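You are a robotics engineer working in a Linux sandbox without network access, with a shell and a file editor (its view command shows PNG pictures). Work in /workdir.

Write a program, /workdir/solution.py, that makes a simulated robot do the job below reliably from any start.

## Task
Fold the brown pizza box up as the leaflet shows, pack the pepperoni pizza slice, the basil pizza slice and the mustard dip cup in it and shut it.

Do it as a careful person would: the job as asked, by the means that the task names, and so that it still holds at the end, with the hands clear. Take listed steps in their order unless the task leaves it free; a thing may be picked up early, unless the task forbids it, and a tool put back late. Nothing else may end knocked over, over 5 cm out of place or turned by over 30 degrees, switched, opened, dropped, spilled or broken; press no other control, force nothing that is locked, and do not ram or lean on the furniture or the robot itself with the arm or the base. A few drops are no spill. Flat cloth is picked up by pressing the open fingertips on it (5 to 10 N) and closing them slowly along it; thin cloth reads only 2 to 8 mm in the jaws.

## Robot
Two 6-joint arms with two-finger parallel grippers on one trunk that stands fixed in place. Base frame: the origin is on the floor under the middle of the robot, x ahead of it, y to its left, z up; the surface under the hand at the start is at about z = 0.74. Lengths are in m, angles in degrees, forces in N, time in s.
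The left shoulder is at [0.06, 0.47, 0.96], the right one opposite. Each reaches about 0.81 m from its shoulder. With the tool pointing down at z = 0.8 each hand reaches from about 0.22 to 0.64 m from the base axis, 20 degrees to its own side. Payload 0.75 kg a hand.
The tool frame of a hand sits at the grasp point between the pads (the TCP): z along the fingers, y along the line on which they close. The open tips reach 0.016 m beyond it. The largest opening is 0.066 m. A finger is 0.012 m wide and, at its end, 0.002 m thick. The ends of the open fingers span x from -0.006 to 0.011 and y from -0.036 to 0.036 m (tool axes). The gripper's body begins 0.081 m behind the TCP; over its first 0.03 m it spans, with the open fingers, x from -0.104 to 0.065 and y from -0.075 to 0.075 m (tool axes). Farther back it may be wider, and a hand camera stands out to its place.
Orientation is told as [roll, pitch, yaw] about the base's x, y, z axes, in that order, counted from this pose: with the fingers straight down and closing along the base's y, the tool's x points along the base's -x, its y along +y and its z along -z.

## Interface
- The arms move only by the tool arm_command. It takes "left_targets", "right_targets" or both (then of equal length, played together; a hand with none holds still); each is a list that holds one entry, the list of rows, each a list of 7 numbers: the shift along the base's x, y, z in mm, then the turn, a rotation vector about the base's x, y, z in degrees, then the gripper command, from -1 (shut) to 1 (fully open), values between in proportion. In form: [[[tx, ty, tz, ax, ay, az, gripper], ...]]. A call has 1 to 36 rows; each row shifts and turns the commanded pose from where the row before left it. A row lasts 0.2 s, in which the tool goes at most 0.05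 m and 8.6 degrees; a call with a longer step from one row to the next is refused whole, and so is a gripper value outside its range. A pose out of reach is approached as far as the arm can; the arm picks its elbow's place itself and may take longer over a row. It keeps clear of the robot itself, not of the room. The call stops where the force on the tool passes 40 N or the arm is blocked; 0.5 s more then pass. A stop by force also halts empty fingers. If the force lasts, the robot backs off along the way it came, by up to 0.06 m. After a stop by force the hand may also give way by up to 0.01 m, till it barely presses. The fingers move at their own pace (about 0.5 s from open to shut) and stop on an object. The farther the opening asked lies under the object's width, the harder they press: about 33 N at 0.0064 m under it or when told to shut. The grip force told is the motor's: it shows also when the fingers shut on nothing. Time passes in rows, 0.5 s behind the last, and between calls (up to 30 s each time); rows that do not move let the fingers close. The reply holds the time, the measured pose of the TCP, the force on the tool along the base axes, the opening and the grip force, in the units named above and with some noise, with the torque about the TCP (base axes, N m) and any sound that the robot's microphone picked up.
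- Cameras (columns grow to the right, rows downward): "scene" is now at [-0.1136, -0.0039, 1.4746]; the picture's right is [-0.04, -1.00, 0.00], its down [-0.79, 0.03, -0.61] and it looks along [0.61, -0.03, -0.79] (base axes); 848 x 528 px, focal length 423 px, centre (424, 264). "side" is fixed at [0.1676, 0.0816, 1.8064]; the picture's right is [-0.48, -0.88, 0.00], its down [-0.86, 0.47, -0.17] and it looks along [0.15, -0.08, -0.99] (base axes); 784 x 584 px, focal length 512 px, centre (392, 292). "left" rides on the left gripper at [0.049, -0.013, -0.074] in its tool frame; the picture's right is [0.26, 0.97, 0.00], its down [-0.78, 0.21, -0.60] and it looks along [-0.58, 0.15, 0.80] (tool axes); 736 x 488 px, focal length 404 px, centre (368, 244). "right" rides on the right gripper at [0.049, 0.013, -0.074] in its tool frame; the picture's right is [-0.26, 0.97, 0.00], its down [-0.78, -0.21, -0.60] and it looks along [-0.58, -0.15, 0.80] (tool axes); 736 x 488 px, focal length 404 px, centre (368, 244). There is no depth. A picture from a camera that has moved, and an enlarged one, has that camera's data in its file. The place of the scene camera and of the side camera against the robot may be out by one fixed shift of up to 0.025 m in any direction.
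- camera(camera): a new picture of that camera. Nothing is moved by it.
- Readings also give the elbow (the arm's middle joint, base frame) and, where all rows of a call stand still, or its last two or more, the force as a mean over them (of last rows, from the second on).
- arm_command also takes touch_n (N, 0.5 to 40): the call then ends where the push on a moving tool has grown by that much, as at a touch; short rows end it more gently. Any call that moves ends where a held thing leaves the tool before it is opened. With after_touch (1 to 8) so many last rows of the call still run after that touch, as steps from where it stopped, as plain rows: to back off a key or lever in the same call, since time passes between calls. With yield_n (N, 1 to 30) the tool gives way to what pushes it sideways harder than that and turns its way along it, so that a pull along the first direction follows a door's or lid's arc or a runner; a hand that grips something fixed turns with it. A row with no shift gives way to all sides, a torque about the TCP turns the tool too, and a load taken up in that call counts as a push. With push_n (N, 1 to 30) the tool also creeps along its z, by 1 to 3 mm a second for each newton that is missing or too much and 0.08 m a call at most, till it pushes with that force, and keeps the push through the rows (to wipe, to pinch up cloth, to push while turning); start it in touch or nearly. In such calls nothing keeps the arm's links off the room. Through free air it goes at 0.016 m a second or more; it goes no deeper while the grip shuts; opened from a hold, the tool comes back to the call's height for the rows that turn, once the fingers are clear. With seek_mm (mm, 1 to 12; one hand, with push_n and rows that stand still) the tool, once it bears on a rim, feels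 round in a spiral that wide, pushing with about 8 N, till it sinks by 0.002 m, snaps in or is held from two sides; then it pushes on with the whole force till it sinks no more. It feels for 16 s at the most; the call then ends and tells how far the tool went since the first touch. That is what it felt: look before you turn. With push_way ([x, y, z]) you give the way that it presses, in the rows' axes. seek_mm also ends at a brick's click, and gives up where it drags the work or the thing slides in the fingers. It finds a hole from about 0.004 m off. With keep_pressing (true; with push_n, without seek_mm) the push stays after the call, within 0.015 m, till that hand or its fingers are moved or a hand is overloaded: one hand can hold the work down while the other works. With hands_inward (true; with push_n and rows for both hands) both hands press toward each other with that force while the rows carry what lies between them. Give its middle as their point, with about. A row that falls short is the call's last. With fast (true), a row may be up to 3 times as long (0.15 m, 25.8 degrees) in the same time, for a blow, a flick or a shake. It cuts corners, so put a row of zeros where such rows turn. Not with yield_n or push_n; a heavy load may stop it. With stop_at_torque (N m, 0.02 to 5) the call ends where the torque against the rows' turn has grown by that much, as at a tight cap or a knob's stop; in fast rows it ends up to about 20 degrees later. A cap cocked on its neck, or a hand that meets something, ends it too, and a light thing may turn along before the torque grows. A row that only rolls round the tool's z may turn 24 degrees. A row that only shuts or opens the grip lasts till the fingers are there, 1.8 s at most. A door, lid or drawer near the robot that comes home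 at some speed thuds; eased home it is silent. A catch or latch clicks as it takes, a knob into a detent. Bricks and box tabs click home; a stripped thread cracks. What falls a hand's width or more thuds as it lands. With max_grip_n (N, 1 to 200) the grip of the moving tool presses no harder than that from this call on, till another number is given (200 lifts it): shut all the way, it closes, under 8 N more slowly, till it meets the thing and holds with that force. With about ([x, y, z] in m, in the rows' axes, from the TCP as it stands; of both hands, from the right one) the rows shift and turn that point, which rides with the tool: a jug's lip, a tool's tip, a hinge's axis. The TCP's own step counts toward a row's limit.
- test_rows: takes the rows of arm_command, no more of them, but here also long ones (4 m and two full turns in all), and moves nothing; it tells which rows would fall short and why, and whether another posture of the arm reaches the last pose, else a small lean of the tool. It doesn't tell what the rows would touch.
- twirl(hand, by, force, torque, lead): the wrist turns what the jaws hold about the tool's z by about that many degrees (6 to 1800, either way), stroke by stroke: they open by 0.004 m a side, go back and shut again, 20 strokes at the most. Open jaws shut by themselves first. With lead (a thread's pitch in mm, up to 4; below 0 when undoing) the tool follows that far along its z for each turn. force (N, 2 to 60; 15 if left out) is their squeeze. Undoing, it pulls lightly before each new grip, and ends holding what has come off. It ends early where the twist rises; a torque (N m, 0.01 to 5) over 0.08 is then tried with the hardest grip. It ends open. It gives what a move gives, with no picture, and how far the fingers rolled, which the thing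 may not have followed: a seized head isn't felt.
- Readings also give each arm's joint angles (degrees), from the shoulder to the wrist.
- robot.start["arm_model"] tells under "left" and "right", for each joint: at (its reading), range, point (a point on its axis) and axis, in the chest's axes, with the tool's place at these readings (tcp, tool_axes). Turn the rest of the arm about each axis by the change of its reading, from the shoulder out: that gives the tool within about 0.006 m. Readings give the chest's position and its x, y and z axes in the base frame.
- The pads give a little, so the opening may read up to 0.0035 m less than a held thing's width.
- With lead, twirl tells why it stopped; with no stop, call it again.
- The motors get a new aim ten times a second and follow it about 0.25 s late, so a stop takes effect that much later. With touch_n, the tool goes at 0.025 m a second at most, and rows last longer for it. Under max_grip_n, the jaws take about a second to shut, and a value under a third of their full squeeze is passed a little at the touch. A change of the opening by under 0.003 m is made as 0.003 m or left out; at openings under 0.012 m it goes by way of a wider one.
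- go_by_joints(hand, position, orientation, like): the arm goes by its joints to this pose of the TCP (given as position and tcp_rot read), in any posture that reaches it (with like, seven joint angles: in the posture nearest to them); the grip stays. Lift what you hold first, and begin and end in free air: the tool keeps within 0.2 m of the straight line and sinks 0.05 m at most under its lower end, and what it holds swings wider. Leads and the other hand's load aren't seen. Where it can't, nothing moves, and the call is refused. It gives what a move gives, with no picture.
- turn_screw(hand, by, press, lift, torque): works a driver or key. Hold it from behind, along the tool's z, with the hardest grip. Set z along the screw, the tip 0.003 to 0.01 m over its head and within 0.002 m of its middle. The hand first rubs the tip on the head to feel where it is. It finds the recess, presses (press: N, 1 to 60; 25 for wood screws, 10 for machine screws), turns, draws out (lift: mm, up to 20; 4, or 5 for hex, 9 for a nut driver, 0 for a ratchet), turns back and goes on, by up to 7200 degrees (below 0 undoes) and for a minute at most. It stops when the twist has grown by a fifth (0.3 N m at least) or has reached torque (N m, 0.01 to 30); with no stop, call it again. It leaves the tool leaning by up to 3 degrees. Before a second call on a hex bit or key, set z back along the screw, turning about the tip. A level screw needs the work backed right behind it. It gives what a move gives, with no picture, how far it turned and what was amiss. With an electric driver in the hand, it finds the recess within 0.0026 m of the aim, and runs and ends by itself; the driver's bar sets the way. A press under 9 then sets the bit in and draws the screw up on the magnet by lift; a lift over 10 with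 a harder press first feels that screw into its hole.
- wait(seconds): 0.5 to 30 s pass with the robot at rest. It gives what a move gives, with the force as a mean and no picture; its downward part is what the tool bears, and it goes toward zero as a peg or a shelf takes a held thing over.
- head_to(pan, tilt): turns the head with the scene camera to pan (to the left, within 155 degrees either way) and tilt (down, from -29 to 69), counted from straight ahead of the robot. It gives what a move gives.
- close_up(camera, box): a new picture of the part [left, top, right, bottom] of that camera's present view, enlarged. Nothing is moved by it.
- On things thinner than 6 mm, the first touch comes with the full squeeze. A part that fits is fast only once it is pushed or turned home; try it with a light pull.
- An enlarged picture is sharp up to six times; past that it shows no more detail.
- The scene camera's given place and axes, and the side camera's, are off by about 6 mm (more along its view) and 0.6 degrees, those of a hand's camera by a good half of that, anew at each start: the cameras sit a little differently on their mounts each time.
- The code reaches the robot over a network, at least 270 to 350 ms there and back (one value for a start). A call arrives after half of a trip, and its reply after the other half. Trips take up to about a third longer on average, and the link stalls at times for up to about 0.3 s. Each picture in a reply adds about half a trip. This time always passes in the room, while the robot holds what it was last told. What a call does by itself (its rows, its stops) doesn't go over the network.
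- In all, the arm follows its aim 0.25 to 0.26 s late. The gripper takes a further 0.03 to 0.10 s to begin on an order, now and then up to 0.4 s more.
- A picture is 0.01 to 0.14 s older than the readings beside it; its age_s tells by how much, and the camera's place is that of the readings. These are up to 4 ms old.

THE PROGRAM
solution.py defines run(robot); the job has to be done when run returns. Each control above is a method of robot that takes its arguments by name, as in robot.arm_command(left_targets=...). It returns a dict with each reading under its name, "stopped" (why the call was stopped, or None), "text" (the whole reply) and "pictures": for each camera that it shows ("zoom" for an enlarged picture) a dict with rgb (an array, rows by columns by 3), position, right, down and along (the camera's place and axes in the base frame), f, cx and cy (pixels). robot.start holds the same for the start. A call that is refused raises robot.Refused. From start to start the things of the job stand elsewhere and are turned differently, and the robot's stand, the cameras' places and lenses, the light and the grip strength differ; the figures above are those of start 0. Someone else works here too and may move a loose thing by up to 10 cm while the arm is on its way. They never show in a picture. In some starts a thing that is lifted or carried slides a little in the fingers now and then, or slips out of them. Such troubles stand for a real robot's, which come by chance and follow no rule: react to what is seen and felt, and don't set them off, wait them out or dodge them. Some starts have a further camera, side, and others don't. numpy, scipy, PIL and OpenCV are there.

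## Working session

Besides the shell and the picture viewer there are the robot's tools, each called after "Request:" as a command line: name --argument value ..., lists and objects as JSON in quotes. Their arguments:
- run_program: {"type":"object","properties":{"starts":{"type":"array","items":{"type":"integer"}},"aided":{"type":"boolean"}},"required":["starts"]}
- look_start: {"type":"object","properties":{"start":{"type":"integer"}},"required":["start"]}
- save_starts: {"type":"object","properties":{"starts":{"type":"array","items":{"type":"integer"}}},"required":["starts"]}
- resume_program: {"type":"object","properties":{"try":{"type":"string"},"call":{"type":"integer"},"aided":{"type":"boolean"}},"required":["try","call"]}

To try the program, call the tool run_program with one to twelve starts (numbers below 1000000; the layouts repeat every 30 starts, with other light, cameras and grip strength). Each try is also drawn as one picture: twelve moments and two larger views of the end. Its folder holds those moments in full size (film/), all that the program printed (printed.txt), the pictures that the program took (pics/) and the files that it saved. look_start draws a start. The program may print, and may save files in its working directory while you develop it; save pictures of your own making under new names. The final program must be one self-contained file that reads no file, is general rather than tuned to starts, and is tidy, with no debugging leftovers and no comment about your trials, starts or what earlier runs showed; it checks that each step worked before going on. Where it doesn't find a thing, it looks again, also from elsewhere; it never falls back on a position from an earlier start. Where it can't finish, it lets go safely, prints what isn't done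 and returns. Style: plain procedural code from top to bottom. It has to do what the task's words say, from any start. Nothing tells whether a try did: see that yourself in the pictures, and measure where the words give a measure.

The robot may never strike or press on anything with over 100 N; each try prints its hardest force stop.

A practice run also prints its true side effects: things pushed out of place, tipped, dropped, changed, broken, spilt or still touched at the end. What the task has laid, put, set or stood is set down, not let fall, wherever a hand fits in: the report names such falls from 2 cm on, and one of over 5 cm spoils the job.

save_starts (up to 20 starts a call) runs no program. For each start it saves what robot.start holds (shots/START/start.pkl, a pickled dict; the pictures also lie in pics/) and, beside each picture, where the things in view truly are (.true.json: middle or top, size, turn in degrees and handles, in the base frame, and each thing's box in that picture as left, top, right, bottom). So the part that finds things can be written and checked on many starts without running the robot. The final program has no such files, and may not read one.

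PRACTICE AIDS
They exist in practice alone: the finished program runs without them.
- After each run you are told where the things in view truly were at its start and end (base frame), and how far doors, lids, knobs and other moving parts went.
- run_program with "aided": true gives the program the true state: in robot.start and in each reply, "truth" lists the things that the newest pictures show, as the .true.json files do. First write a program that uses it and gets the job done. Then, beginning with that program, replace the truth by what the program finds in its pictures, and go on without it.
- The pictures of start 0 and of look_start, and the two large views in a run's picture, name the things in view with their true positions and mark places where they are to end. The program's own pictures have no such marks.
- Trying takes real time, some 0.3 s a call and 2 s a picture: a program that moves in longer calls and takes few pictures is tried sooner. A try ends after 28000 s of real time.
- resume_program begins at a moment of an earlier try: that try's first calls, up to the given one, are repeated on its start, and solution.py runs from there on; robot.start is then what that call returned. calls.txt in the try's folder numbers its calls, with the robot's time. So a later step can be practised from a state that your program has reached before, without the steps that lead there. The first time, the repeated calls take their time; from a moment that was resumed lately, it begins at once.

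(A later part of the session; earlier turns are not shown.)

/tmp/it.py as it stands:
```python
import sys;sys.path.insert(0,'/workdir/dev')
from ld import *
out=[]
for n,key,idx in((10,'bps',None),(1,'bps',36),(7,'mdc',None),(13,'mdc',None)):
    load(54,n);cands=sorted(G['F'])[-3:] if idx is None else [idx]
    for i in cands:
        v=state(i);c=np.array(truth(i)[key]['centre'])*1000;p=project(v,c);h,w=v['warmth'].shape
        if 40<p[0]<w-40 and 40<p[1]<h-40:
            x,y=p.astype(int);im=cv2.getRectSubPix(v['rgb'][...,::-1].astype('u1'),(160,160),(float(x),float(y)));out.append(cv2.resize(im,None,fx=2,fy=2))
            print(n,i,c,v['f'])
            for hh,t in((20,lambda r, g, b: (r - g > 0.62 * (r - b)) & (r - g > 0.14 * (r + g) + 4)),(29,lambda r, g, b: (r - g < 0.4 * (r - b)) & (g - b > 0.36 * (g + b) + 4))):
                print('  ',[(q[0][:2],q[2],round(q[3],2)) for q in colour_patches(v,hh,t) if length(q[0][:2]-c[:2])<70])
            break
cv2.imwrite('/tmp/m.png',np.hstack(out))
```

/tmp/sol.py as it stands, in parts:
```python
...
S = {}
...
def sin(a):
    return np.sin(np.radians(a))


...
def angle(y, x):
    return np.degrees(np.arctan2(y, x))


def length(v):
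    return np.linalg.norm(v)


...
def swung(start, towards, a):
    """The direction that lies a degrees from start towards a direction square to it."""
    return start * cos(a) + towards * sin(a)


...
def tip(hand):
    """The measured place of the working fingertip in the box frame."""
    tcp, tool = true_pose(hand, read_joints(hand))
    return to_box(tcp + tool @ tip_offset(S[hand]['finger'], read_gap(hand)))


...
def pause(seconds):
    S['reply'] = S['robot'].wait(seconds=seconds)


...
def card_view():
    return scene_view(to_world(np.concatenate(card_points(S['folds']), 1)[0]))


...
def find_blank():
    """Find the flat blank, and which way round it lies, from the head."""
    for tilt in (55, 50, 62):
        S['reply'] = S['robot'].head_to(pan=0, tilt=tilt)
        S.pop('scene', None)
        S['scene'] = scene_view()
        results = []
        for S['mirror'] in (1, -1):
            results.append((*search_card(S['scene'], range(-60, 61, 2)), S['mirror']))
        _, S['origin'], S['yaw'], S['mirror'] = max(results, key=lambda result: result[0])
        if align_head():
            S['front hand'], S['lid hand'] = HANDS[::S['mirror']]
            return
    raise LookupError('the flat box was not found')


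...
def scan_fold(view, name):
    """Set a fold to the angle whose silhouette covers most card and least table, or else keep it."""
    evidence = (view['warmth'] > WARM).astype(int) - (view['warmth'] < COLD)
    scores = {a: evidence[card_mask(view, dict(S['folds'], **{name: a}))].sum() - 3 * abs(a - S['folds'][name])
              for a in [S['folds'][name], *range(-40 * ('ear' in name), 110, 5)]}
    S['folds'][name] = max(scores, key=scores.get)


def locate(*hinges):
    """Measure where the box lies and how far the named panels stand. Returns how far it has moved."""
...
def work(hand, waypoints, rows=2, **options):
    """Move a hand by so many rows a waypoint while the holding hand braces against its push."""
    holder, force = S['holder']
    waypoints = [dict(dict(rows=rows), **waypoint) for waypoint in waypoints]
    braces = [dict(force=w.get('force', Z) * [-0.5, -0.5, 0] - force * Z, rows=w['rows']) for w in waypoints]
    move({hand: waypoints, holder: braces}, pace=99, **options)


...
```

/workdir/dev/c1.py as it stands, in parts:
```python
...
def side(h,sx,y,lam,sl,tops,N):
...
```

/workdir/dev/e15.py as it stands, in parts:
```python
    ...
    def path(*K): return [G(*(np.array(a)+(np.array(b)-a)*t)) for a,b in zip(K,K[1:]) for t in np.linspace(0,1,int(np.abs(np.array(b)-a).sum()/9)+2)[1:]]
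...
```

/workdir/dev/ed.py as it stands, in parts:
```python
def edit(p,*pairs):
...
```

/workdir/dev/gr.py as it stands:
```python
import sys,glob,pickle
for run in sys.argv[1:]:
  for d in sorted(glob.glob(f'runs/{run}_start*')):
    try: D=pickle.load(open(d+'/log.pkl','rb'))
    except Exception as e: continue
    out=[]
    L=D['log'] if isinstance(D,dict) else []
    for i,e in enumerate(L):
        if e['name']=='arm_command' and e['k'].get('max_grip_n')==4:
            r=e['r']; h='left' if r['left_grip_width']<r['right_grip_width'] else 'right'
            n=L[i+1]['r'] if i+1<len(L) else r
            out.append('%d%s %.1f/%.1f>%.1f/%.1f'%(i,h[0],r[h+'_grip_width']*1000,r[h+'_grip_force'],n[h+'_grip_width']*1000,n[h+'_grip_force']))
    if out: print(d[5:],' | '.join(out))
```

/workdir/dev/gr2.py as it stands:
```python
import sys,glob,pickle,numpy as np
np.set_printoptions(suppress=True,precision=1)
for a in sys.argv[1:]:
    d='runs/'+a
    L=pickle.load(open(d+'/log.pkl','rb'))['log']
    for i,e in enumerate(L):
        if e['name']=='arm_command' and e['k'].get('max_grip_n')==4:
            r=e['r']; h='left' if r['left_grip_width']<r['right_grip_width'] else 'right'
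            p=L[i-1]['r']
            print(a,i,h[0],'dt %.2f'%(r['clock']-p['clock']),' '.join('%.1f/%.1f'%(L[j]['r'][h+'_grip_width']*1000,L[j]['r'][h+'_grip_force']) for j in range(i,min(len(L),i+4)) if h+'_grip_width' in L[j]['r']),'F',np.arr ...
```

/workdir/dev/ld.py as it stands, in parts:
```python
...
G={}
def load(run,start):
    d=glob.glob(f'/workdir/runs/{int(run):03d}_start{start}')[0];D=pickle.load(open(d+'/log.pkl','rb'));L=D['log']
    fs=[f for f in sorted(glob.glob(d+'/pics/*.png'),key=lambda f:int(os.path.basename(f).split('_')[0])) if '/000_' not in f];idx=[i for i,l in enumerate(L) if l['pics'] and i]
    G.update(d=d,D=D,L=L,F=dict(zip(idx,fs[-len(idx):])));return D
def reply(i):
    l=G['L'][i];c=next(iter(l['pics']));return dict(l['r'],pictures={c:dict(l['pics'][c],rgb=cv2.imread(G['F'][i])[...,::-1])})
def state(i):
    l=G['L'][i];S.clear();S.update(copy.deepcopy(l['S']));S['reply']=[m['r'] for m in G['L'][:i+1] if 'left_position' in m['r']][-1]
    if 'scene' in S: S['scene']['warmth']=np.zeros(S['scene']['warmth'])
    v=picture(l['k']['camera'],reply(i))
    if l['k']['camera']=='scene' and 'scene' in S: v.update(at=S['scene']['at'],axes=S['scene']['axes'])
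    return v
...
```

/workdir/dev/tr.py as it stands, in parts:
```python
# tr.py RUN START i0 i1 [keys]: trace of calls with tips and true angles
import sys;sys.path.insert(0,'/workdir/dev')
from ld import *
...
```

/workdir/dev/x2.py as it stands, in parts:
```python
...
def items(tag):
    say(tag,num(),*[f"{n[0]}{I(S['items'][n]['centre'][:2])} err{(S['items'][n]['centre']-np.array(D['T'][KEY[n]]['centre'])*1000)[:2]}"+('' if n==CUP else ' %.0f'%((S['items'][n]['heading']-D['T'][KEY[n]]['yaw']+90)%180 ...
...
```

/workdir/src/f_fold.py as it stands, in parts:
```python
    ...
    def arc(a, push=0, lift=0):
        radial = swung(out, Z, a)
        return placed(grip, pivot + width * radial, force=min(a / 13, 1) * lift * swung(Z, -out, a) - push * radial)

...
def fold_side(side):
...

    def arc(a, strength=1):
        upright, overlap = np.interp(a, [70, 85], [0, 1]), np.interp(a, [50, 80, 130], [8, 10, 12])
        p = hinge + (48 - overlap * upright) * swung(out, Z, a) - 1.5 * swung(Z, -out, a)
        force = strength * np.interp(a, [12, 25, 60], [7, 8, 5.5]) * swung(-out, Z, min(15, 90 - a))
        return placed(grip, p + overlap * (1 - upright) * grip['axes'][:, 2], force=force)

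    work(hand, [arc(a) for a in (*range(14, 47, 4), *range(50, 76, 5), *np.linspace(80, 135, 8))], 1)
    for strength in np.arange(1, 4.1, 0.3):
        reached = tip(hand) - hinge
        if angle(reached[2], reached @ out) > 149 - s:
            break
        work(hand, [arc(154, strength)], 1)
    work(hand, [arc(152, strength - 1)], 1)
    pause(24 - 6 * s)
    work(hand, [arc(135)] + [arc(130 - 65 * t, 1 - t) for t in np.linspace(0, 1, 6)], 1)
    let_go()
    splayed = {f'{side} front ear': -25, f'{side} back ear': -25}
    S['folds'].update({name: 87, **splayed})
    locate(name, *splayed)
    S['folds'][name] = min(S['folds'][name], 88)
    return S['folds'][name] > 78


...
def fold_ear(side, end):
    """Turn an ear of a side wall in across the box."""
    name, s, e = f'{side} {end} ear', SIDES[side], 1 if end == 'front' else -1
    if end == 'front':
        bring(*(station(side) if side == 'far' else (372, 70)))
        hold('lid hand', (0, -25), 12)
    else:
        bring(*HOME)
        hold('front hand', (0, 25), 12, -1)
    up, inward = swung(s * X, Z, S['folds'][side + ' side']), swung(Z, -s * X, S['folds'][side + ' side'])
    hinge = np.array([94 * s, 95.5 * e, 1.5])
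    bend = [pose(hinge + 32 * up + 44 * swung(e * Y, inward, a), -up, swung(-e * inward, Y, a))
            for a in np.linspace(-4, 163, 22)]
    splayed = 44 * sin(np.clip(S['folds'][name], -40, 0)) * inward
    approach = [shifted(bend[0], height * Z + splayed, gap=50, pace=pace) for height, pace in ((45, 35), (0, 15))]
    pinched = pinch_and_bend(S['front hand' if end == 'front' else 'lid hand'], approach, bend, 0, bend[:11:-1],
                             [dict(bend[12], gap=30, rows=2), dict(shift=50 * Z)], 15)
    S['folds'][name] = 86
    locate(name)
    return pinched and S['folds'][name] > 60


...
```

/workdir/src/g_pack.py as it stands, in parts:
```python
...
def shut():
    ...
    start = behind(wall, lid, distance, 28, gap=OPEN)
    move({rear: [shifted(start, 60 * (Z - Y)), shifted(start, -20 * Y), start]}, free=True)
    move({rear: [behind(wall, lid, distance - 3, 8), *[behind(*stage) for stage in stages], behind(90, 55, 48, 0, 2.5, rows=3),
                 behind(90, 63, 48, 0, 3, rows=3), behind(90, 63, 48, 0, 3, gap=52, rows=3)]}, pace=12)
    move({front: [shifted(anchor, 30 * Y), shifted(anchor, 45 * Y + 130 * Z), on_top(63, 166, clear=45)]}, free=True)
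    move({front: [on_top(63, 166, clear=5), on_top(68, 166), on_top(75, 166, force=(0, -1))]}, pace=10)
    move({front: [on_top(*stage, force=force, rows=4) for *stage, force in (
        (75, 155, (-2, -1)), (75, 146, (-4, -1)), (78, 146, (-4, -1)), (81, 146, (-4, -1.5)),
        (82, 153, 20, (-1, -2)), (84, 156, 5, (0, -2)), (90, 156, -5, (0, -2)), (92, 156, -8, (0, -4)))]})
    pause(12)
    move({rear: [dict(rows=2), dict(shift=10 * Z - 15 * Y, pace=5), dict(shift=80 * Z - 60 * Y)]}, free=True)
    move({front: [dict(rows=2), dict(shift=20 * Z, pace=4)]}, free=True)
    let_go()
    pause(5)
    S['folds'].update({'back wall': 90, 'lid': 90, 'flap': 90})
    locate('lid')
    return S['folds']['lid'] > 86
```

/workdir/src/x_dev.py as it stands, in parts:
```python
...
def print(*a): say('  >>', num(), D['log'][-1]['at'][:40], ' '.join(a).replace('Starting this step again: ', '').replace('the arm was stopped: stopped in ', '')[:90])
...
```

```bash
cd /workdir && python3 - <<'E'
import sys; sys.path.insert(0,'dev'); from ed import edit
edit('g_pack.py',("(90, 156, -5, (0, -2)), (92, 156, -8, (0, -4))","(89, 156, -5, (0, -2)), (91, 156, -8, (0, -4))"),
("""    locate('lid')
    return S['folds']['lid'] > 86""","""    locate('lid')
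    scan_fold(card_view(), 'lid')
    return S['folds']['lid'] > 86"""))
edit('f_fold.py',("""    for strength in np.arange(1, 4.1, 0.3):
        reached = tip(hand) - hinge
        if angle(reached[2], reached @ out) > 149 - s:
            break
        work(hand, [arc(154, strength)], 1)
    work(hand, [arc(152, strength - 1)], 1)
    pause(24 - 6 * s)
""","""    strength = 0.7
    for _ in range(3):
        while strength < 3.8 and angle((tip(hand) - hinge)[2], (tip(hand) - hinge) @ out) < 149 - s:
            strength += 0.3
            work(hand, [arc(154, strength)], 1)
        pause(8)
"""))
E
./mk /tmp/e.py; cat /tmp/e.py
```

```text
TRIES=2
```

Request:
run_program --starts '[0,2,4,5,7,8]' --aided true

```text
start 0: the program ran to its end; ended at 582 s after 234 calls; force stops 0; side effects: none; picture: runs/068_start0/film.png
truly, at the start (base frame, m): brown pizza box middle [0.387, 0.065, 0.741], turned 176.0 degrees; pepperoni pizza slice middle [0.351, 0.388, 0.75], turned -86.0 degrees; brown pizza box inside top [0.386, 0.063, 0.743], turned 176.0 degrees; basil pizza slice middle [0.444, 0.413, 0.75], turned 85.0 degrees; mustard dip cup middle [0.506, -0.392, 0.754], turned 157.0 degrees; brown pizza box right back ear middle [0.259, -0.049, 0.741], turned to 0.0 degrees (shut 90.0, open 0.0); brown pizza box back wall middle [0.377, -0.058, 0.741], turned to -0.0 degrees (shut 90.0, open 0.0); brown pizza box right lid wing middle [0.26, -0.171, 0.741], turned to 0.0 degrees (shut 90.0, open 0.0); brown pizza box right side middle [0.269, 0.074, 0.741], turned to 0.0 degrees (shut 90.0, open 0.0); brown pizza box lid middle [0.368, -0.176, 0.741], turned to 0.0 degrees (shut 90.0, open 0.0); brown pizza box left back ear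 middle [0.495, -0.067, 0.741], turned to 0.0 degrees (shut 90.0, open 0.0); brown pizza box inner wall middle [0.4, 0.242, 0.741], turned to 0.0 degrees (shut 90.0, open 0.0); brown pizza box wall top middle [0.398, 0.215, 0.741], turned to -0.0 degrees (shut 90.0, open 0.0); brown pizza box front wall middle [0.396, 0.188, 0.741], turned to -0.0 degrees (shut 90.0, open 0.0); brown pizza box left lid wing middle [0.476, -0.188, 0.741], turned to 0.0 degrees (shut 90.0, open 0.0); brown pizza box lid flap middle [0.359, -0.289, 0.741], turned to 0.0 degrees (shut 90.0, open 0.0)
truly, at the end (base frame, m): brown pizza box middle [0.369, 0.015, 0.742], turned -180.0 degrees; pepperoni pizza slice middle [0.34, 0.543, 0.75], turned -86.0 degrees; brown pizza box inside top [0.369, 0.013, 0.743], turned -180.0 degrees; basil pizza slice middle [0.444, 0.413, 0.75], turned 85.0 degrees; mustard dip cup middle [0.558, 0.38, 0.754], turned 156.0 degrees; brown pizza box lid flap middle [0.371, -0.34, 0.742], turned to 0.0 degrees (shut 90.0, open 0.0); brown pizza box lid middle [0.37, -0.227, 0.741], turned to 0.0 degrees (shut 90.0, open 0.0); brown pizza box right lid wing middle [0.262, -0.231, 0.742], turned to 0.1 degrees (shut 90.0, open 0.0); brown pizza box inner wall middle [0.368, 0.192, 0.742], turned to -0.0 degrees (shut 90.0, open 0.0); brown pizza box left lid wing middle [0.479, -0.229, 0.742], turned to 0.0 degrees (shut 90.0, open 0.0); brown pizza box wall top middle [0.368, 0.165, 0.742], turned to -0.0 degrees (shut 90.0, open 0.0); brown pizza box front wall middle [0.368, 0.138, 0.742], turned to 0.0 degrees (shut 90.0, open 0.0)
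truly, parts that move: brown pizza box right back ear turns from 90 (shut) to 0 (open) degrees: 0 at the start, -63.8 to 0 on the way, -35.4 at the end; brown pizza box back wall turns from 90 (shut) to 0 (open) degrees: -0 at the start, -0 to -0 on the way, 0 at the end; brown pizza box right lid wing turns from 90 (shut) to 0 (open) degrees: 0 at the start, 0 to 0.1 on the way, 0.1 at the end; brown pizza box right side turns from 90 (shut) to 0 (open) degrees: 0 at the start, 0 to 156.2 on the way, 88.7 at the end; brown pizza box lid turns from 90 (shut) to 0 (open) degrees: 0 at the start, 0 to 0 on the way, 0 at the end; brown pizza box left back ear turns from 90 (shut) to 0 (open) degrees: 0 at the start, -75.9 to 157.7 on the way, 84.1 at the end; brown pizza box inner wall turns from 90 (shut) to 0 (open) degrees: 0 at the start, 0 to 0 on the way, -0 at the end; brown pizza box wall top turns from 90 (shut) to 0 (open) degrees: -0 at the start, -0 to -0 on the way, -0 at the end

start 2: the program ran to its end; ended at 1091 s after 433 calls; force stops 0; side effects: none; picture: runs/068_start2/film.png
truly, at the start (base frame, m): brown pizza box middle [0.448, 0.121, 0.741], turned -179.0 degrees; pepperoni pizza slice middle [0.328, 0.361, 0.75], turned 17.0 degrees; brown pizza box inside top [0.448, 0.119, 0.743], turned -179.0 degrees; basil pizza slice middle [0.584, 0.386, 0.75], turned -21.0 degrees; mustard dip cup middle [0.616, -0.373, 0.754], turned -42.0 degrees; brown pizza box right lid wing middle [0.343, -0.125, 0.741], turned to 0.0 degrees (shut 90.0, open 0.0); brown pizza box right back ear middle [0.332, -0.004, 0.741], turned to 0.0 degrees (shut 90.0, open 0.0); brown pizza box lid middle [0.451, -0.12, 0.741], turned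 to 0.0 degrees (shut 90.0, open 0.0); brown pizza box back wall middle [0.45, -0.002, 0.741], turned to -0.0 degrees (shut 90.0, open 0.0); brown pizza box right front ear middle [0.328, 0.244, 0.741], turned to -0.0 degrees (shut 90.0, open 0.0); brown pizza box inner wall middle [0.445, 0.298, 0.741], turned to 0.0 degrees (shut 90.0, open 0.0); brown pizza box wall top middle [0.446, 0.271, 0.741], turned to -0.0 degrees (shut 90.0, open 0.0); brown pizza box front wall middle [0.446, 0.244, 0.741], turned to -0.0 degrees (shut 90.0, open 0.0); brown pizza box lid flap middle [0.453, -0.234, 0.741], turned to 0.0 degrees (shut 90.0, open 0.0); brown pizza box right side middle [0.33, 0.119, 0.741], turned to 0.0 degrees (shut 90.0, open 0.0); brown pizza box left lid wing middle [0.56, -0.122, 0.741], turned to 0.0 degrees (shut 90.0, open 0.0)
truly, at the end (base frame, m): brown pizza box middle [0.371, 0.013, 0.741], turned -180.0 degrees; pepperoni pizza slice middle [0.406, 0.037, 0.753], turned 91.0 degrees; brown pizza box inside top [0.371, 0.011, 0.743], turned -180.0 degrees; basil pizza slice middle [0.337, 0.032, 0.753], turned -89.0 degrees; mustard dip cup middle [0.372, -0.048, 0.757], turned -43.0 degrees; brown pizza box wall top middle [0.37, 0.109, 0.79], turned to 89.0 degrees (shut 90.0, open 0.0)
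truly, parts that move: brown pizza box right lid wing turns from 90 (shut) to 0 (open) degrees: 0 at the start, 0 to 147.2 on the way, 87.8 at the end; brown pizza box right back ear turns from 90 (shut) to 0 (open) degrees: 0 at the start, -59.7 to 161.7 on the way, 89.7 at the end; brown pizza box lid turns from 90 (shut) to 0 (open) degrees: 0 at the start, 0 to 91.6 on the way, 91.6 at the end; brown pizza box back wall turns from 90 (shut) to 0 (open) degrees: -0 at the start, -0 to 90.5 on the way, 90.2 at the end; brown pizza box right front ear turns from 90 (shut) to 0 (open) degrees: -0 at the start, -59.7 to 160.1 on the way, 89.6 at the end; brown pizza box inner wall turns from 90 (shut) to 0 (open) degrees: 0 at the start, -1.3 to 103 on the way, 90.2 at the end; brown pizza box wall top turns from 90 (shut) to 0 (open) degrees: -0 at the start, -0 to 97.2 on the way, 89 at the end; brown pizza box front wall turns from 90 (shut) to 0 (open) degrees: -0 at the start, -0 to 90.4 on the way, 89.4 at the end

start 4: the program ran to its end; ended at 1119 s after 435 calls; force stops 0; side effects: none; picture: runs/068_start4/film.png
truly, at the start (base frame, m): brown pizza box middle [0.427, 0.038, 0.741], turned 173.0 degrees; pepperoni pizza slice middle [0.607, 0.314, 0.75], turned -76.0 degrees; brown pizza box inside top [0.427, 0.037, 0.743], turned 173.0 degrees; basil pizza slice middle [0.484, 0.37, 0.75], turned 163.0 degrees; mustard dip cup middle [0.521, -0.404, 0.754], turned 120.0 degrees; brown pizza box right back ear middle [0.295, -0.069, 0.741], turned to 0.0 degrees (shut 90.0, open 0.0); brown pizza box right lid wing middle [0.29, -0.191, 0.741], turned to 0.0 degrees (shut 90.0, open 0.0); brown pizza box back wall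 middle [0.412, -0.084, 0.741], turned to -0.0 degrees (shut 90.0, open 0.0); brown pizza box right side middle [0.31, 0.053, 0.741], turned to 0.0 degrees (shut 90.0, open 0.0); brown pizza box right front ear middle [0.325, 0.177, 0.741], turned to -0.0 degrees (shut 90.0, open 0.0); brown pizza box lid middle [0.398, -0.201, 0.741], turned to 0.0 degrees (shut 90.0, open 0.0); brown pizza box front wall middle [0.442, 0.161, 0.741], turned to -0.0 degrees (shut 90.0, open 0.0); brown pizza box wall top middle [0.445, 0.188, 0.741], turned to -0.0 degrees (shut 90.0, open 0.0); brown pizza box inner wall middle [0.448, 0.215, 0.741], turned to 0.0 degrees (shut 90.0, open 0.0); brown pizza box left back ear middle [0.529, -0.098, 0.741], turned to 0.0 degrees (shut 90.0, open 0.0); brown pizza box lid flap middle [0.384, -0.314, 0.741], turned to 0.0 degrees (shut 90.0, open 0.0)
truly, at the end (base frame, m): brown pizza box middle [0.377, 0.025, 0.741], turned -179.0 degrees; pepperoni pizza slice middle [0.413, 0.05, 0.753], turned -89.0 degrees; brown pizza box inside top [0.377, 0.024, 0.743], turned -179.0 degrees; basil pizza slice middle [0.342, 0.049, 0.753], turned 92.0 degrees; mustard dip cup middle [0.378, -0.032, 0.757], turned 122.0 degrees; brown pizza box wall top middle [0.374, 0.121, 0.79], turned to 90.4 degrees (shut 90.0, open 0.0)
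truly, parts that move: brown pizza box right back ear turns from 90 (shut) to 0 (open) degrees: 0 at the start, -69.2 to 159.6 on the way, 89.6 at the end; brown pizza box right lid wing turns from 90 (shut) to 0 (open) degrees: 0 at the start, 0 to 145.4 on the way, 87.8 at the end; brown pizza box back wall turns from 90 (shut) to 0 (open) degrees: -0 at the start, -0 to 90.5 on the way, 89.7 at the end; brown pizza box right side turns from 90 (shut) to 0 (open) degrees: 0 at the start, 0 to 157.8 on the way, 90 at the end; brown pizza box right front ear turns from 90 (shut) to 0 (open) degrees: -0 at the start, -69.2 to 162.5 on the way, 89.6 at the end; brown pizza box lid turns from 90 (shut) to 0 (open) degrees: 0 at the start, 0 to 92.7 on the way, 92.7 at the end; brown pizza box front wall turns from 90 (shut) to 0 (open) degrees: -0 at the start, -0 to 90.5 on the way, 89.4 at the end; brown pizza box wall top turns from 90 (shut) to 0 (open) degrees: -0 at the start, -0 to 98.3 on the way, 90.4 at the end

start 5: the program ran to its end; ended at 995 s after 383 calls; force stops 1, the hardest at 40 N; side effects: pizza pepperoni broken; picture: runs/068_start5/film.png
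truly, at the start (base frame, m): brown pizza box middle [0.443, 0.088, 0.741], turned -174.0 degrees; pepperoni pizza slice middle [0.387, 0.403, 0.75], turned 167.0 degrees; brown pizza box inside top [0.444, 0.087, 0.743], turned -174.0 degrees; basil pizza slice middle [0.606, 0.325, 0.75], turned -5.0 degrees; mustard dip cup middle [0.544, -0.426, 0.754], turned -41.0 degrees; brown pizza box right lid wing middle [0.362, -0.166, 0.741], turned to 0.0 degrees (shut 90.0, open 0.0); brown pizza box lid middle [0.469, -0.151, 0.741], turned to 0.0 degrees (shut 90.0, open 0.0); brown pizza box right back ear middle [0.339, -0.046, 0.741], turned to 0.0 degrees (shut 90.0, open 0.0); brown pizza box back wall middle [0.457, -0.034, 0.741], turned to -0.0 degrees (shut 90.0, open 0.0); brown pizza box right front ear middle [0.313, 0.2, 0.741], turned to -0.0 degrees (shut 90.0, open 0.0); brown pizza box inner wall middle [0.424, 0.265, 0.741], turned to 0.0 degrees (shut 90.0, open 0.0); brown pizza box wall top middle [0.427, 0.238, 0.741], turned to -0.0 degrees (shut 90.0, open 0.0); brown pizza box front wall middle [0.43, 0.211, 0.741], turned to -0.0 degrees (shut 90.0, open 0.0); brown pizza box lid flap middle [0.481, -0.264, 0.741], turned to 0.0 degrees (shut 90.0, open 0.0); brown pizza box left lid wing middle [0.577, -0.143, 0.741], turned to 0.0 degrees (shut 90.0, open 0.0); brown pizza box right side middle [0.326, 0.076, 0.741], turned to 0.0 degrees (shut 90.0, open 0.0)
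truly, at the end (base frame, m): brown pizza box middle [0.373, 0.022, 0.741], turned 179.0 degrees; pepperoni pizza slice middle [0.388, 0.411, 0.748], turned 166.0 degrees; brown pizza box inside top [0.373, 0.021, 0.743], turned 179.0 degrees; basil pizza slice middle [0.562, 0.389, 0.75], turned -5.0 degrees; mustard dip cup middle [0.362, 0.413, 0.771], turned -45.0 degrees; brown pizza box lid flap middle [0.368, -0.225, 0.929], turned to 73.7 degrees (shut 90.0, open 0.0); brown pizza box lid middle [0.369, -0.177, 0.841], turned to 17.0 degrees (shut 90.0, open 0.0); brown pizza box right lid wing middle [0.279, -0.162, 0.855], turned to 88.2 degrees (shut 90.0, open 0.0); brown pizza box left lid wing middle [0.46, -0.166, 0.855], turned to 87.8 degrees (shut 90.0, open 0.0); brown pizza box wall top middle [0.375, 0.118, 0.79], turned to 88.5 degrees (shut 90.0, open 0.0)
truly, parts that move: brown pizza box right lid wing turns from 90 (shut) to 0 (open) degrees: 0 at the start, 0 to 148.1 on the way, 88.2 at the end; brown pizza box lid turns from 90 (shut) to 0 (open) degrees: 0 at the start, 0 to 39.1 on the way, 17 at the end; brown pizza box right back ear turns from 90 (shut) to 0 (open) degrees: 0 at the start, -57.5 to 161.9 on the way, 85.8 at the end; brown pizza box back wall turns from 90 (shut) to 0 (open) degrees: -0 at the start, -0 to 90.5 on the way, 33.6 at the end; brown pizza box right front ear turns from 90 (shut) to 0 (open) degrees: -0 at the start, -57.5 to 162.1 on the way, 89.6 at the end; brown pizza box inner wall turns from 90 (shut) to 0 (open) degrees: 0 at the start, -1 to 107.1 on the way, 90.6 at the end; brown pizza box wall top turns from 90 (shut) to 0 (open) degrees: -0 at the start, -1.3 to 98.3 on the way, 88.5 at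 the end; brown pizza box front wall turns from 90 (shut) to 0 (open) degrees: -0 at the start, -0 to 90.5 on the way, 89.4 at the end

start 7: the program ran to its end; ended at 680 s after 266 calls; force stops 0; side effects: none; picture: runs/068_start7/film.png
truly, at the start (base frame, m): brown pizza box middle [0.465, 0.116, 0.741], turned 167.0 degrees; pepperoni pizza slice middle [0.421, 0.442, 0.75], turned -107.0 degrees; brown pizza box inside top [0.464, 0.114, 0.743], turned 167.0 degrees; basil pizza slice middle [0.681, 0.48, 0.75], turned -128.0 degrees; mustard dip cup middle [0.501, -0.364, 0.754], turned 20.0 degrees; brown pizza box right front ear middle [0.378, 0.264, 0.741], turned to -0.0 degrees (shut 90.0, open 0.0); brown pizza box inner wall middle [0.505, 0.289, 0.741], turned to 0.0 degrees (shut 90.0, open 0.0); brown pizza box wall top middle [0.499, 0.262, 0.741], turned to -0.0 degrees (shut 90.0, open 0.0); brown pizza box front wall middle [0.492, 0.236, 0.741], turned to -0.0 degrees (shut 90.0, open 0.0); brown pizza box right side middle [0.35, 0.142, 0.741], turned to 0.0 degrees (shut 90.0, open 0.0); brown pizza box left front ear middle [0.608, 0.211, 0.741], turned to -0.0 degrees (shut 90.0, open 0.0); brown pizza box left side middle [0.58, 0.089, 0.741], turned to 0.0 degrees (shut 90.0, open 0.0); brown pizza box lid flap middle [0.385, -0.23, 0.741], turned to 0.0 degrees (shut 90.0, open 0.0); brown pizza box right back ear middle [0.322, 0.022, 0.741], turned to 0.0 degrees (shut 90.0, open 0.0)
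truly, at the end (base frame, m): brown pizza box middle [0.366, 0.016, 0.742], turned -178.0 degrees; pepperoni pizza slice middle [0.421, 0.442, 0.75], turned -107.0 degrees; brown pizza box inside top [0.366, 0.014, 0.743], turned -178.0 degrees; basil pizza slice middle [0.565, 0.463, 0.75], turned -127.0 degrees; mustard dip cup middle [0.342, 0.559, 0.754], turned 17.0 degrees; brown pizza box lid flap middle [0.378, -0.339, 0.742], turned to 0.0 degrees (shut 90.0, open 0.0); brown pizza box lid middle [0.374, -0.225, 0.742], turned to -0.0 degrees (shut 90.0, open 0.0); brown pizza box right lid wing middle [0.266, -0.232, 0.742], turned to 0.0 degrees (shut 90.0, open 0.0); brown pizza box inner wall middle [0.36, 0.193, 0.742], turned to -0.0 degrees (shut 90.0, open 0.0); brown pizza box left lid wing middle [0.483, -0.225, 0.742], turned to 0.0 degrees (shut 90.0, open 0.0); brown pizza box wall top middle [0.361, 0.167, 0.742], turned to -0.0 degrees (shut 90.0, open 0.0); brown pizza box front wall middle [0.362, 0.139, 0.742], turned to 0.0 degrees (shut 90.0, open 0.0)
truly, parts that move: brown pizza box right front ear turns from 90 (shut) to 0 (open) degrees: -0 at the start, -58.7 to 162.8 on the way, 85.9 at the end; brown pizza box inner wall turns from 90 (shut) to 0 (open) degrees: 0 at the start, 0 to 0 on the way, -0 at the end; brown pizza box wall top turns from 90 (shut) to 0 (open) degrees: -0 at the start, -0 to -0 on the way, -0 at the end; brown pizza box front wall turns from 90 (shut) to 0 (open) degrees: -0 at the start, -0 to 0.1 on the way, 0 at the end; brown pizza box right side turns from 90 (shut) to 0 (open) degrees: 0 at the start, 0 to 154.6 on the way, 87.1 at the end; brown pizza box left front ear turns from 90 (shut) to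 0 (open) degrees: -0 at the start, -74.8 to 159.8 on the way, 83.6 at the end; brown pizza box left side turns from 90 (shut) to 0 (open) degrees: 0 at the start, 0 to 159.6 on the way, 77.5 at the end; brown pizza box lid flap turns from 90 (shut) to 0 (open) degrees: 0 at the start, 0 to 0 on the way, 0 at the end

start 8: the program ran to its end; ended at 1117 s after 441 calls; force stops 0; side effects: none; picture: runs/068_start8/film.png
truly, at the start (base frame, m): brown pizza box middle [0.383, 0.021, 0.741], turned 171.0 degrees; pepperoni pizza slice middle [0.36, 0.416, 0.75], turned 42.0 degrees; brown pizza box inside top [0.382, 0.019, 0.743], turned 171.0 degrees; basil pizza slice middle [0.578, 0.314, 0.75], turned 153.0 degrees; mustard dip cup middle [0.405, -0.421, 0.754], turned 79.0 degrees; brown pizza box back wall middle [0.363, -0.101, 0.741], turned to -0.0 degrees (shut 90.0, open 0.0); brown pizza box left back ear middle [0.48, -0.119, 0.741], turned to 0.0 degrees (shut 90.0, open 0.0); brown pizza box lid middle [0.345, -0.218, 0.741], turned to 0.0 degrees (shut 90.0, open 0.0); brown pizza box left lid wing middle [0.452, -0.238, 0.741], turned to 0.0 degrees (shut 90.0, open 0.0); brown pizza box right back ear middle [0.247, -0.082, 0.741], turned to 0.0 degrees (shut 90.0, open 0.0); brown pizza box right lid wing middle [0.238, -0.204, 0.741], turned to 0.0 degrees (shut 90.0, open 0.0); brown pizza box left side middle [0.499, 0.002, 0.741], turned to 0.0 degrees (shut 90.0, open 0.0); brown pizza box inner wall middle [0.41, 0.196, 0.741], turned to 0.0 degrees (shut 90.0, open 0.0); brown pizza box wall top middle [0.406, 0.169, 0.741], turned to -0.0 degrees (shut 90.0, open 0.0); brown pizza box lid flap middle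 [0.328, -0.33, 0.741], turned to 0.0 degrees (shut 90.0, open 0.0); brown pizza box front wall middle [0.402, 0.142, 0.741], turned to -0.0 degrees (shut 90.0, open 0.0)
truly, at the end (base frame, m): brown pizza box middle [0.376, 0.017, 0.741], turned 180.0 degrees; pepperoni pizza slice middle [0.41, 0.045, 0.753], turned 90.0 degrees; brown pizza box inside top [0.376, 0.015, 0.743], turned 180.0 degrees; basil pizza slice middle [0.341, 0.042, 0.753], turned 89.0 degrees; mustard dip cup middle [0.377, -0.035, 0.757], turned 80.0 degrees; brown pizza box wall top middle [0.377, 0.113, 0.79], turned to 88.9 degrees (shut 90.0, open 0.0)
truly, parts that move: brown pizza box back wall turns from 90 (shut) to 0 (open) degrees: -0 at the start, -0 to 90.5 on the way, 89.6 at the end; brown pizza box left back ear turns from 90 (shut) to 0 (open) degrees: 0 at the start, -76.9 to 159.6 on the way, 89.6 at the end; brown pizza box lid turns from 90 (shut) to 0 (open) degrees: 0 at the start, 0 to 92.8 on the way, 92.8 at the end; brown pizza box left lid wing turns from 90 (shut) to 0 (open) degrees: 0 at the start, 0 to 146.1 on the way, 87.8 at the end; brown pizza box right back ear turns from 90 (shut) to 0 (open) degrees: 0 at the start, -70.6 to 162.3 on the way, 89.6 at the end; brown pizza box right lid wing turns from 90 (shut) to 0 (open) degrees: 0 at the start, 0 to 147.4 on the way, 87.8 at the end; brown pizza box left side turns from 90 (shut) to 0 (open) degrees: 0 at the start, 0 to 160.3 on the way, 89.7 at the end; brown pizza box inner wall turns from 90 (shut) to 0 (open) degrees: 0 at the start, -1.4 to 103.3 on the way, 90.2 at the end
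```

```bash
cd /workdir; ./o 068 | cut -c1-150 | grep -v "^[01] .* ok " | grep -v "^\(9\|1[012]\) .* ok " | sed 's/ err([^)]*) [-0-9.]*//'; sed -i "s/get('max_grip_n')==4/get('max_grip_n',9)<5/" dev/gr.py dev/gr2.py; python3 dev/gr.py 068 | cut -c1-250
```

```text
== 068_start0
2 near side wall ok #119 244s (401 43 -2) | seen ns=88 nfe=-37 nbe=-36 | true rbe=-35 rs=93 rfe=-35
3 far side wall ok #165 377s (341 101 2) | seen fs=88 ffe=-43 fbe=-43 | true lbe=-43 lfe=-43 ls=96
4 far front ear ok #177 412s (340 101 2) | seen ffe=85 | true lfe=85 ls=88
5 near front ear ok #196 470s (371 71 -0) | seen nfe=86 | true rs=89 rfe=85
6 far back ear FAIL #215 526s (380 21 2) | seen fbe=59 | true lbe=65 ls=82
6 far back ear FAIL #234 581s (369 14 0) | seen fbe=82 | true lbe=84
END #234 581.3
== 068_start2
2 near side wall ok #126 262s (397 41 -0) | seen ns=88 nfe=-34 nbe=-34 | true rbe=-33 rfe=-33 rs=93
3 far side wall ok #165 373s (346 98 3) | seen fs=88 ffe=-43 fbe=-43 | true lfe=-43 ls=96 lbe=-43
4 far front ear ok #177 408s (345 97 3) | seen ffe=84 | true lfe=85 ls=87
5 near front ear ok #196 467s (375 70 0) | seen nfe=86 | true rfe=86
6 far back ear FAIL #215 523s (379 21 1) | seen fbe=-0 | true ls=89 lbe=-3
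6 far back ear ok #234 578s (372 16 0) | seen fbe=85 | true ls=88 lbe=85
7 near back ear ok #246 615s (372 16 0) | seen nbe=86 | true rbe=85 rs=90
   TXT #285 fold_front:1167 heard: click, click
8 fold and lock the  ok #292 725s (370 14 0) | seen fw=90 wt=90 iw=90 | true rfe=90 iw=90 wt=89 fw=89 lfe=90 ls=90
13 pack the slices an ok #417 1030s (370 13 1) | seen | true 
14 shut the box ok #433 1090s (369 15 1) | seen bw=90 l=90 f=90 | true rbe=90 l=92 bw=90 lf=89 lbe=90
END #433 1089.9
== 068_start4
2 near side wall ok #139 309s (404 39 -2) | seen ns=88 nfe=-40 nbe=-40 | true rbe=-39 rs=94 rfe=-39
3 far side wall ok #185 442s (340 104 2) | seen fs=88 ffe=-43 fbe=-44 | true lbe=-43 lfe=-43 ls=96
4 far front ear ok #197 477s (340 104 3) | seen ffe=84 | true lfe=84 ls=88
5 near front ear ok #216 535s (371 71 -0) | seen nfe=86 | true rs=86 rfe=86
6 far back ear FAIL #235 590s (377 20 -0) | seen fbe=-26 | true lbe=-26 ls=92
6 far back ear ok #247 625s (377 21 0) | seen fbe=85 | true lbe=86 ls=87
7 near back ear ok #259 662s (377 21 0) | seen nbe=86 | true rbe=85 rs=90
   TXT #287 fold_front:1167 heard: click, click
8 fold and lock the  ok #294 749s (375 21 1) | seen fw=90 wt=90 iw=90 | true rfe=90 fw=89 wt=90 iw=89 lfe=90 ls=90
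13 pack the slices an ok #419 1058s (374 22 1) | seen | true 
14 shut the box ok #435 1117s (373 25 2) | seen bw=90 l=90 f=90 | true rbe=90 bw=90 l=93 lbe=90 lf=87
END #435 1117.3
== 068_start5
  >> #89 set_down:765<shift_item:786<try_to:939<f row 5 (left hand): the force on the tool passed its limit at 40 N (the readings are from a
2 near side wall ok #133 286s (425 41 -1) | seen ns=88 nfe=-33 nbe=-32 | true rbe=-31 rfe=-31 rs=92
3 far side wall ok #172 402s (348 99 2) | seen fs=88 ffe=-44 fbe=-44 | true lfe=-43 ls=96 lbe=-43
4 far front ear ok #184 439s (347 100 3) | seen ffe=84 | true lfe=85 ls=87
5 near front ear ok #203 500s (373 70 -0) | seen nfe=86 | true rfe=86 rs=88
6 far back ear FAIL #222 557s (372 19 -1) | seen fbe=-42 | true ls=92 lbe=-41
6 far back ear ok #234 593s (371 18 -1) | seen fbe=85 | true ls=88 lbe=86
7 near back ear ok #246 631s (371 18 -1) | seen nbe=86 | true rbe=86 rs=89
   TXT #292 fold_front:1167 heard: click, click
8 fold and lock the  ok #299 758s (365 18 -1) | seen fw=90 wt=90 iw=90 | true rfe=90 iw=91 wt=88 fw=89 lfe=90 ls=90
 line 939, in try_to
    return step(*arguments)
  File "solution.py", line 1317, in pack_items
    try_to(pack, missing[0])
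    ~~~~~~^^^^^^^^^^^^^^^^^^
  File "solution.py", line 939, in try_to
    return step(*arguments)
  File "solution.py", line 1300, in pack
    heading, grip = pick_up(hand, name, to_world(PLACES[name]), [S['yaw'] + 90, S['yaw'] - 90], (0, 15), (0,))
                    ~~~~~~~^^^^^^^^^^^^^^^^^^^^^^^^^^^^^^^^^^^^^^^^^^^^^^^^^^^^^^^^^^^^^^^^^^^^^^^^^^^^^^^^^^^
  File "solution.py", line 741, in pick_up
    item = find_item(name)
  File "solution.py", line 691, in find_item
    raise LookupError(f'the {name} was not found')
LookupError: the pepperoni slice was not found

END #383 990.2
== 068_start7
2 near side wall ok #138 299s (399 38 -1) | seen ns=88 nfe=-34 nbe=-34 | true rfe=-32 rs=92 rbe=-32
3 far side wall ok #190 447s (334 104 4) | seen fs=88 ffe=-43 fbe=-43 | true lfe=-43 ls=96 lbe=-43
4 far front ear ok #209 505s (341 98 1) | seen ffe=83 | true lfe=84 ls=87
5 near front ear ok #228 564s (373 73 -0) | seen nfe=86 | true rfe=86 rs=87
6 far back ear FAIL #247 622s (381 19 2) | seen fbe=32 | true ls=82 lbe=37
6 far back ear FAIL #266 679s (369 17 2) | seen fbe=6 | true ls=78 lbe=15
END #266 679.2
== 068_start8
  >> #57 pause:305<holds_item:732<carry:757<pick_ the basil slice is not in the fingers.
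2 near side wall ok #134 280s (403 42 -3) | seen ns=88 nfe=-41 nbe=-41 | true rbe=-40 rfe=-40 rs=95
3 far side wall ok #181 415s (343 102 2) | seen fs=88 ffe=-44 fbe=-44 | true lbe=-44 ls=96 lfe=-44
4 far front ear ok #193 450s (342 103 2) | seen ffe=85 | true ls=88 lfe=85
5 near front ear ok #212 508s (373 69 -0) | seen nfe=86 | true rfe=85 rs=90
6 far back ear FAIL #231 564s (378 19 -0) | seen fbe=-13 | true lbe=-13 ls=92
6 far back ear ok #243 599s (377 19 -1) | seen fbe=84 | true lbe=84 ls=87
7 near back ear ok #255 636s (378 18 -1) | seen nbe=86 | true rbe=86
   TXT #293 fold_front:1167 heard: click, click
8 fold and lock the  ok #300 746s (375 17 -0) | seen fw=90 wt=90 iw=90 | true ls=90 iw=90 wt=89 fw=89 rfe=90 lfe=90
13 pack the slices an ok #425 1056s (376 14 -0) | seen | true 
14 shut the box ok #441 1116s (376 14 -0) | seen bw=90 l=90 f=90 | true bw=90 lbe=90 l=93 rbe=90 lf=87
END #441 1115.9
068_start0 53l 45.4/2.8>45.4/1.9 | 73r 48.6/1.9>48.6/1.6 | 85l 48.2/1.9>48.2/1.9
068_start2 60l 45.6/2.7>45.6/2.1 | 80r 48.0/3.7>48.0/3.5 | 92l 48.4/1.7>48.4/2.2 | 369l 45.6/2.6>45.6/2.6 | 388l 46.8/1.8>46.8/2.0 | 407l 48.0/2.7>48.0/2.7
068_start4 74l 45.6/3.0>45.6/2.4 | 94r 49.0/2.3>49.0/2.9 | 106l 48.3/1.3>48.3/2.1 | 371l 45.7/2.5>45.6/2.3 | 390l 46.5/2.2>46.5/2.0 | 409l 48.1/5.3>48.1/5.2
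068_start5 55l 47.0/1.9>47.0/2.1 | 73r 48.6/2.1>48.6/1.9 | 85l 47.0/4.0>47.0/4.2 | 100l 47.7/3.9>47.7/3.8
068_start7 45r 49.0/3.0>49.0/3.1 | 75l 45.4/2.0>45.4/2.7 | 93r 48.8/2.1>48.8/2.1 | 105l 47.1/5.0>47.1/4.5
068_start8 55l 0.1/0.0>0.1/0.1 | 65l 44.4/7.0>45.0/3.5 | 83r 48.2/2.7>48.2/2.3 | 95l 47.6/2.6>47.6/2.7 | 377l 45.8/1.5>46.1/2.5 | 396l 44.3/6.1>45.1/3.5 | 415l 47.0/3.7>47.0/3.7
```

```bash
cd /workdir && cat > dev/sides.py <<'E'
import sys;sys.path.insert(0,'/workdir/dev')
from ld import *
for d in sorted(glob.glob('/workdir/runs/%s_start*'%sys.argv[1])):
    D=load(int(sys.argv[1]),int(d.split('start')[1]));L=D['log'];ck=D['ck'];n0=D['n0']
    for st in (2,3):
        if st not in ck or st+1 not in ck: continue
        i0,i1=ck[st][0]-n0,ck[st+1][0]-n0
        tr={}
        for i in range(i0,i1+1):
            for t in L[i]['r'].get('truth',[]):
                if t['name'].endswith(' side'): tr.setdefault(t['name'][16:18],[]).append((i,L[i]['name'][0],round(t['now'])))
        k=max(tr,key=lambda k:max(x[2] for x in tr[k])-min(x[2] for x in tr[k]))
        o=[];s=-1 if st==2 else 1
        for i,n,a in tr[k]:
            if a>120:
                j=min(k for k in G['F'] if k>i);S.clear();S.update(copy.deepcopy(L[j]['S']));S['reply']=L[i]['r'];h=S['front hand'];S[h]['finger']=L[i]['tips'][h][0]
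                p=tip(h)-(94*s*X+1.5*Z);o.append('%s%d/%.0f/%.0f'%(n*(n=='w'),a,angle(p[2],p[0]*s),length(L[i]['tips'][h][2])))
        j=max(k for k in G['F'] if k<=i1);v=state(j)
        class R:
            def close_up(me,**k): return reply(j)
        S['robot']=R();side=('near','far')[st-2]
        try: locate(side+' side',side+' front ear',side+' back ear')
        except Exception: pass
        print(d.split('start')[1],side[0],' '.join(o),'rest',tr[k][-1][2],'seen %.0f'%S['folds'][side+' side'])
E
python3 dev/sides.py 068; python3 dev/sides.py 063; python3 - <<'E'
import pickle,numpy as np
L=pickle.load(open('/workdir/runs/068_start5/log.pkl','rb'))['log']
for i in range(62,92):
    l=L[i]
    if l['S']: print(i,l['at'][:60],{k[:3]:np.round(v['centre'][:2]).tolist() for k,v in l['S'].get('items',{}).items()})
E
```

```text
0 n 135/134/6 143/142/6 148/146/7 150/149/9 152/152/10 w155/154/10 w156/154/10 w156/155/10 rest 93 seen 97
0 f 135/133/6 140/138/6 146/143/7 148/146/9 153/151/10 w160/157/10 w160/158/10 w160/158/10 rest 96 seen 97
2 n 134/134/6 142/143/6 147/148/7 148/149/9 151/151/10 w154/154/10 w154/155/10 w155/155/10 rest 93 seen 97
2 f 135/134/6 140/140/6 145/144/7 148/148/9 152/152/10 w159/159/10 w160/160/10 w160/160/10 rest 96 seen 97
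4 n 136/134/6 144/142/6 148/147/7 152/150/9 w157/154/9 w157/155/9 w158/156/9 rest 94 seen 98
4 f 135/133/6 140/139/6 145/143/7 148/147/9 150/149/10 w159/158/10 w160/158/10 w160/158/10 rest 96 seen 97
5 n 134/135/6 142/143/6 147/148/7 149/150/9 w153/153/9 w154/154/9 w154/155/9 rest 92 seen 97
5 f 135/132/6 140/137/6 146/143/7 148/146/9 154/151/10 w160/157/10 w160/158/10 w160/158/10 rest 96 seen 97
7 n 135/135/6 144/143/6 148/149/7 151/151/9 w153/153/9 w154/153/9 w155/154/9 rest 92 seen 98
7 f 135/133/6 141/138/6 145/143/7 148/146/9 151/148/10 w159/157/10 w160/158/10 w160/158/10 rest 96 seen 97
8 n 137/134/6 145/142/6 150/148/7 156/153/9 w158/155/9 w158/155/9 w158/156/9 rest 95 seen 98
8 f 135/130/6 140/136/6 145/140/7 148/143/9 152/147/10 159/155/12 w160/156/12 w160/156/12 w160/156/12 rest 96 seen 97
1 n 134/134/6 142/142/6 148/147/7 150/149/9 152/151/10 148/147/7 w144/144/7 rest 86 seen 93
1 f 135/134/6 140/140/6 144/144/7 147/147/9 148/148/10 147/146/7 w143/143/7 rest 85 seen 87
13 n 134/134/6 142/143/6 146/146/7 148/148/9 150/150/10 148/147/7 w144/144/7 rest 85 seen 94
13 f 135/135/6 139/140/6 144/144/7 146/146/9 148/148/10 150/150/12 151/151/8 w147/147/8 rest 87 seen 89
18 n 134/135/6 142/144/6 147/149/7 148/149/9 150/151/10 148/148/7 w143/144/7 rest 85 seen 95
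18 f 135/133/6 140/138/6 145/142/7 147/146/9 150/148/10 151/149/7 w146/143/7 rest 87 seen 89
3 n 134/135/6 143/144/6 148/148/7 151/151/9 148/148/5 w144/144/5 rest 85 seen 95
3 f 135/132/6 140/137/6 145/142/7 147/144/9 149/147/10 154/151/12 154/151/8 w150/147/8 rest 88 seen 90
6 n 135/134/6 144/143/6 148/147/7 150/149/9 153/152/10 151/149/7 w146/144/7 rest 87 seen 93
6 f 135/135/6 140/140/6 144/144/7 147/146/9 148/148/10 152/152/12 156/155/8 w151/150/8 rest 90 seen 92
62 scene_view:512<look_round:670<find_item:687<clear_away:818<m {'bas': [560.0, 380.0], 'pep': [382.0, 398.0], 'dip': [530.0, -431.0]}
63 scene_view:512<look_round:670<find_item:687<make_room:1376<t {'bas': [557.0, 382.0], 'pep': [556.0, 382.0], 'dip': [530.0, -431.0]}
64 scene_view:512<look_round:670<find_item:687<fetch:830<make_r {'bas': [557.0, 382.0], 'pep': [556.0, 382.0], 'dip': [530.0, -431.0]}
65 scene_view:512<look_round:670<find_item:687<clear_away:818<f {'bas': [557.0, 382.0], 'pep': [556.0, 382.0], 'dip': [530.0, -431.0]}
66 scene_view:512<look_round:670<find_item:687<fetch:830<make_r {'bas': [557.0, 382.0], 'pep': [556.0, 382.0], 'dip': [530.0, -431.0]}
67 scene_view:512<look_round:670<find_item:687<clear_away:818<f {'bas': [557.0, 382.0], 'pep': [556.0, 382.0], 'dip': [530.0, -431.0]}
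68 scene_view:512<look_round:670<find_item:687<fetch:830<make_r {'bas': [557.0, 382.0], 'pep': [556.0, 382.0], 'dip': [530.0, -431.0]}
70 scene_view:512<look_round:670<find_item:687<pick_up:741<shif {'bas': [557.0, 382.0], 'pep': [556.0, 382.0], 'dip': [530.0, -431.0]}
80 scene_view:512<look_round:670<find_item:687<fetch:830<make_r {'bas': [557.0, 382.0], 'pep': [556.0, 382.0], 'dip': [363.0, 0.0]}
82 scene_view:512<look_round:670<find_item:687<pick_up:741<shif {'bas': [557.0, 382.0], 'pep': [556.0, 382.0], 'dip': [364.0, -1.0]}
```

```bash
cd /workdir && python3 - <<'E'
import sys; sys.path.insert(0,'dev'); from ed import edit
edit('f_fold.py',(("    strength = 0.7\n","    work(hand, [arc(135)] + "),"""    strength = 1.4
    for _ in range(7):
        work(hand, [arc(153, strength)], 1)
        pause(2)
        reached = tip(hand) - hinge
        strength += np.clip(0.06 * (148.5 - angle(reached[2], reached @ out)), -0.2, 0.2)
"""),
("S['folds'][name] = min(S['folds'][name], 88)","S['folds'][name] = min(S['folds'][name], 89)"),
("    splayed = 44 * sin(np.clip(S['folds'][name], -40, 0)) * inward\n","    splayed = 44 * (swung(e * Y, inward, np.clip(S['folds'][name], -45, 0)) - e * Y)\n"))
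E
grep -n -A14 "for _ in range(7):" src/f_fold.py | head -20; cat dev/it.py | head -30
cat > /tmp/t.py <<'E'
import sys;sys.path.insert(0,'/workdir/dev')
from ld import *
D=load(68,5);v=state(62);cv2.imwrite('/tmp/m.png',v['rgb'][...,::-1])
E
python3 /tmp/t.py
```

```text
60:    for _ in range(7):
61-        work(hand, [arc(153, strength)], 1)
62-        pause(2)
63-        reached = tip(hand) - hinge
64-        strength += np.clip(0.06 * (148.5 - angle(reached[2], reached @ out)), -0.2, 0.2)
65-    work(hand, [arc(135)] + [arc(130 - 65 * t, 1 - t) for t in np.linspace(0, 1, 6)], 1)
66-    let_go()
67-    splayed = {f'{side} front ear': -25, f'{side} back ear': -25}
68-    S['folds'].update({name: 87, **splayed})
69-    locate(name, *splayed)
70-    S['folds'][name] = min(S['folds'][name], 89)
71-    return S['folds'][name] > 78
72-
73-
74-def pinch_and_bend(hand, approach, bend, seconds, back, retreat, force):
import sys,time;sys.path.insert(0,'/workdir/dev')
from ld import *
KEY={'pepperoni slice':'pps','basil slice':'bps','dip cup':'mdc'}
for run,n in eval(sys.argv[1]):
    load(run,n);E={k:[] for k in KEY};miss=[];t0=time.time();m=0
    for i in sorted(G['F']):
        l=G['L'][i]
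        if l['k']['camera']!='scene' or 'items' not in l['S']: continue
        v=state(i);f=spot_items(v);T=truth(i);h,w=v['warmth'].shape;m+=1
        fresh=[''.join(w[0] for w in t['name'].split()) for t in l['r'].get('truth',[])]
        for k,s in KEY.items():
            c=np.array(T[s]['centre'])*1000;p=project(v,c);inview=60<p[0]<w-60 and 60<p[1]<h-60 and c[2]<757 and s in fresh
            if k in f:
                e=np.r_[(f[k]['centre']-c)[:2],0 if k==CUP else (f[k]['heading']-T[s]['yaw']+90)%180-90]
                if length(e)>20: print('  WRONG',i,k,f[k],c)
                elif c[2]<757: E[k].append(np.r_[e,np.hstack(f[k].get('dbg',[0]))])
            elif inview: miss.append((i,k[0]))
    print(n,'miss',miss,'%.2f s'%((time.time()-t0)/m))
    for k in E:
        if E[k]: print('   ',k[0],len(E[k]),np.mean(E[k],0),'sd',np.std(E[k],0)[:3])[ WARN:0@0.420] global loadsave.cpp:1063 imwrite_ Unsupported depth image for selected encoder is fallbacked to CV_8U.
```

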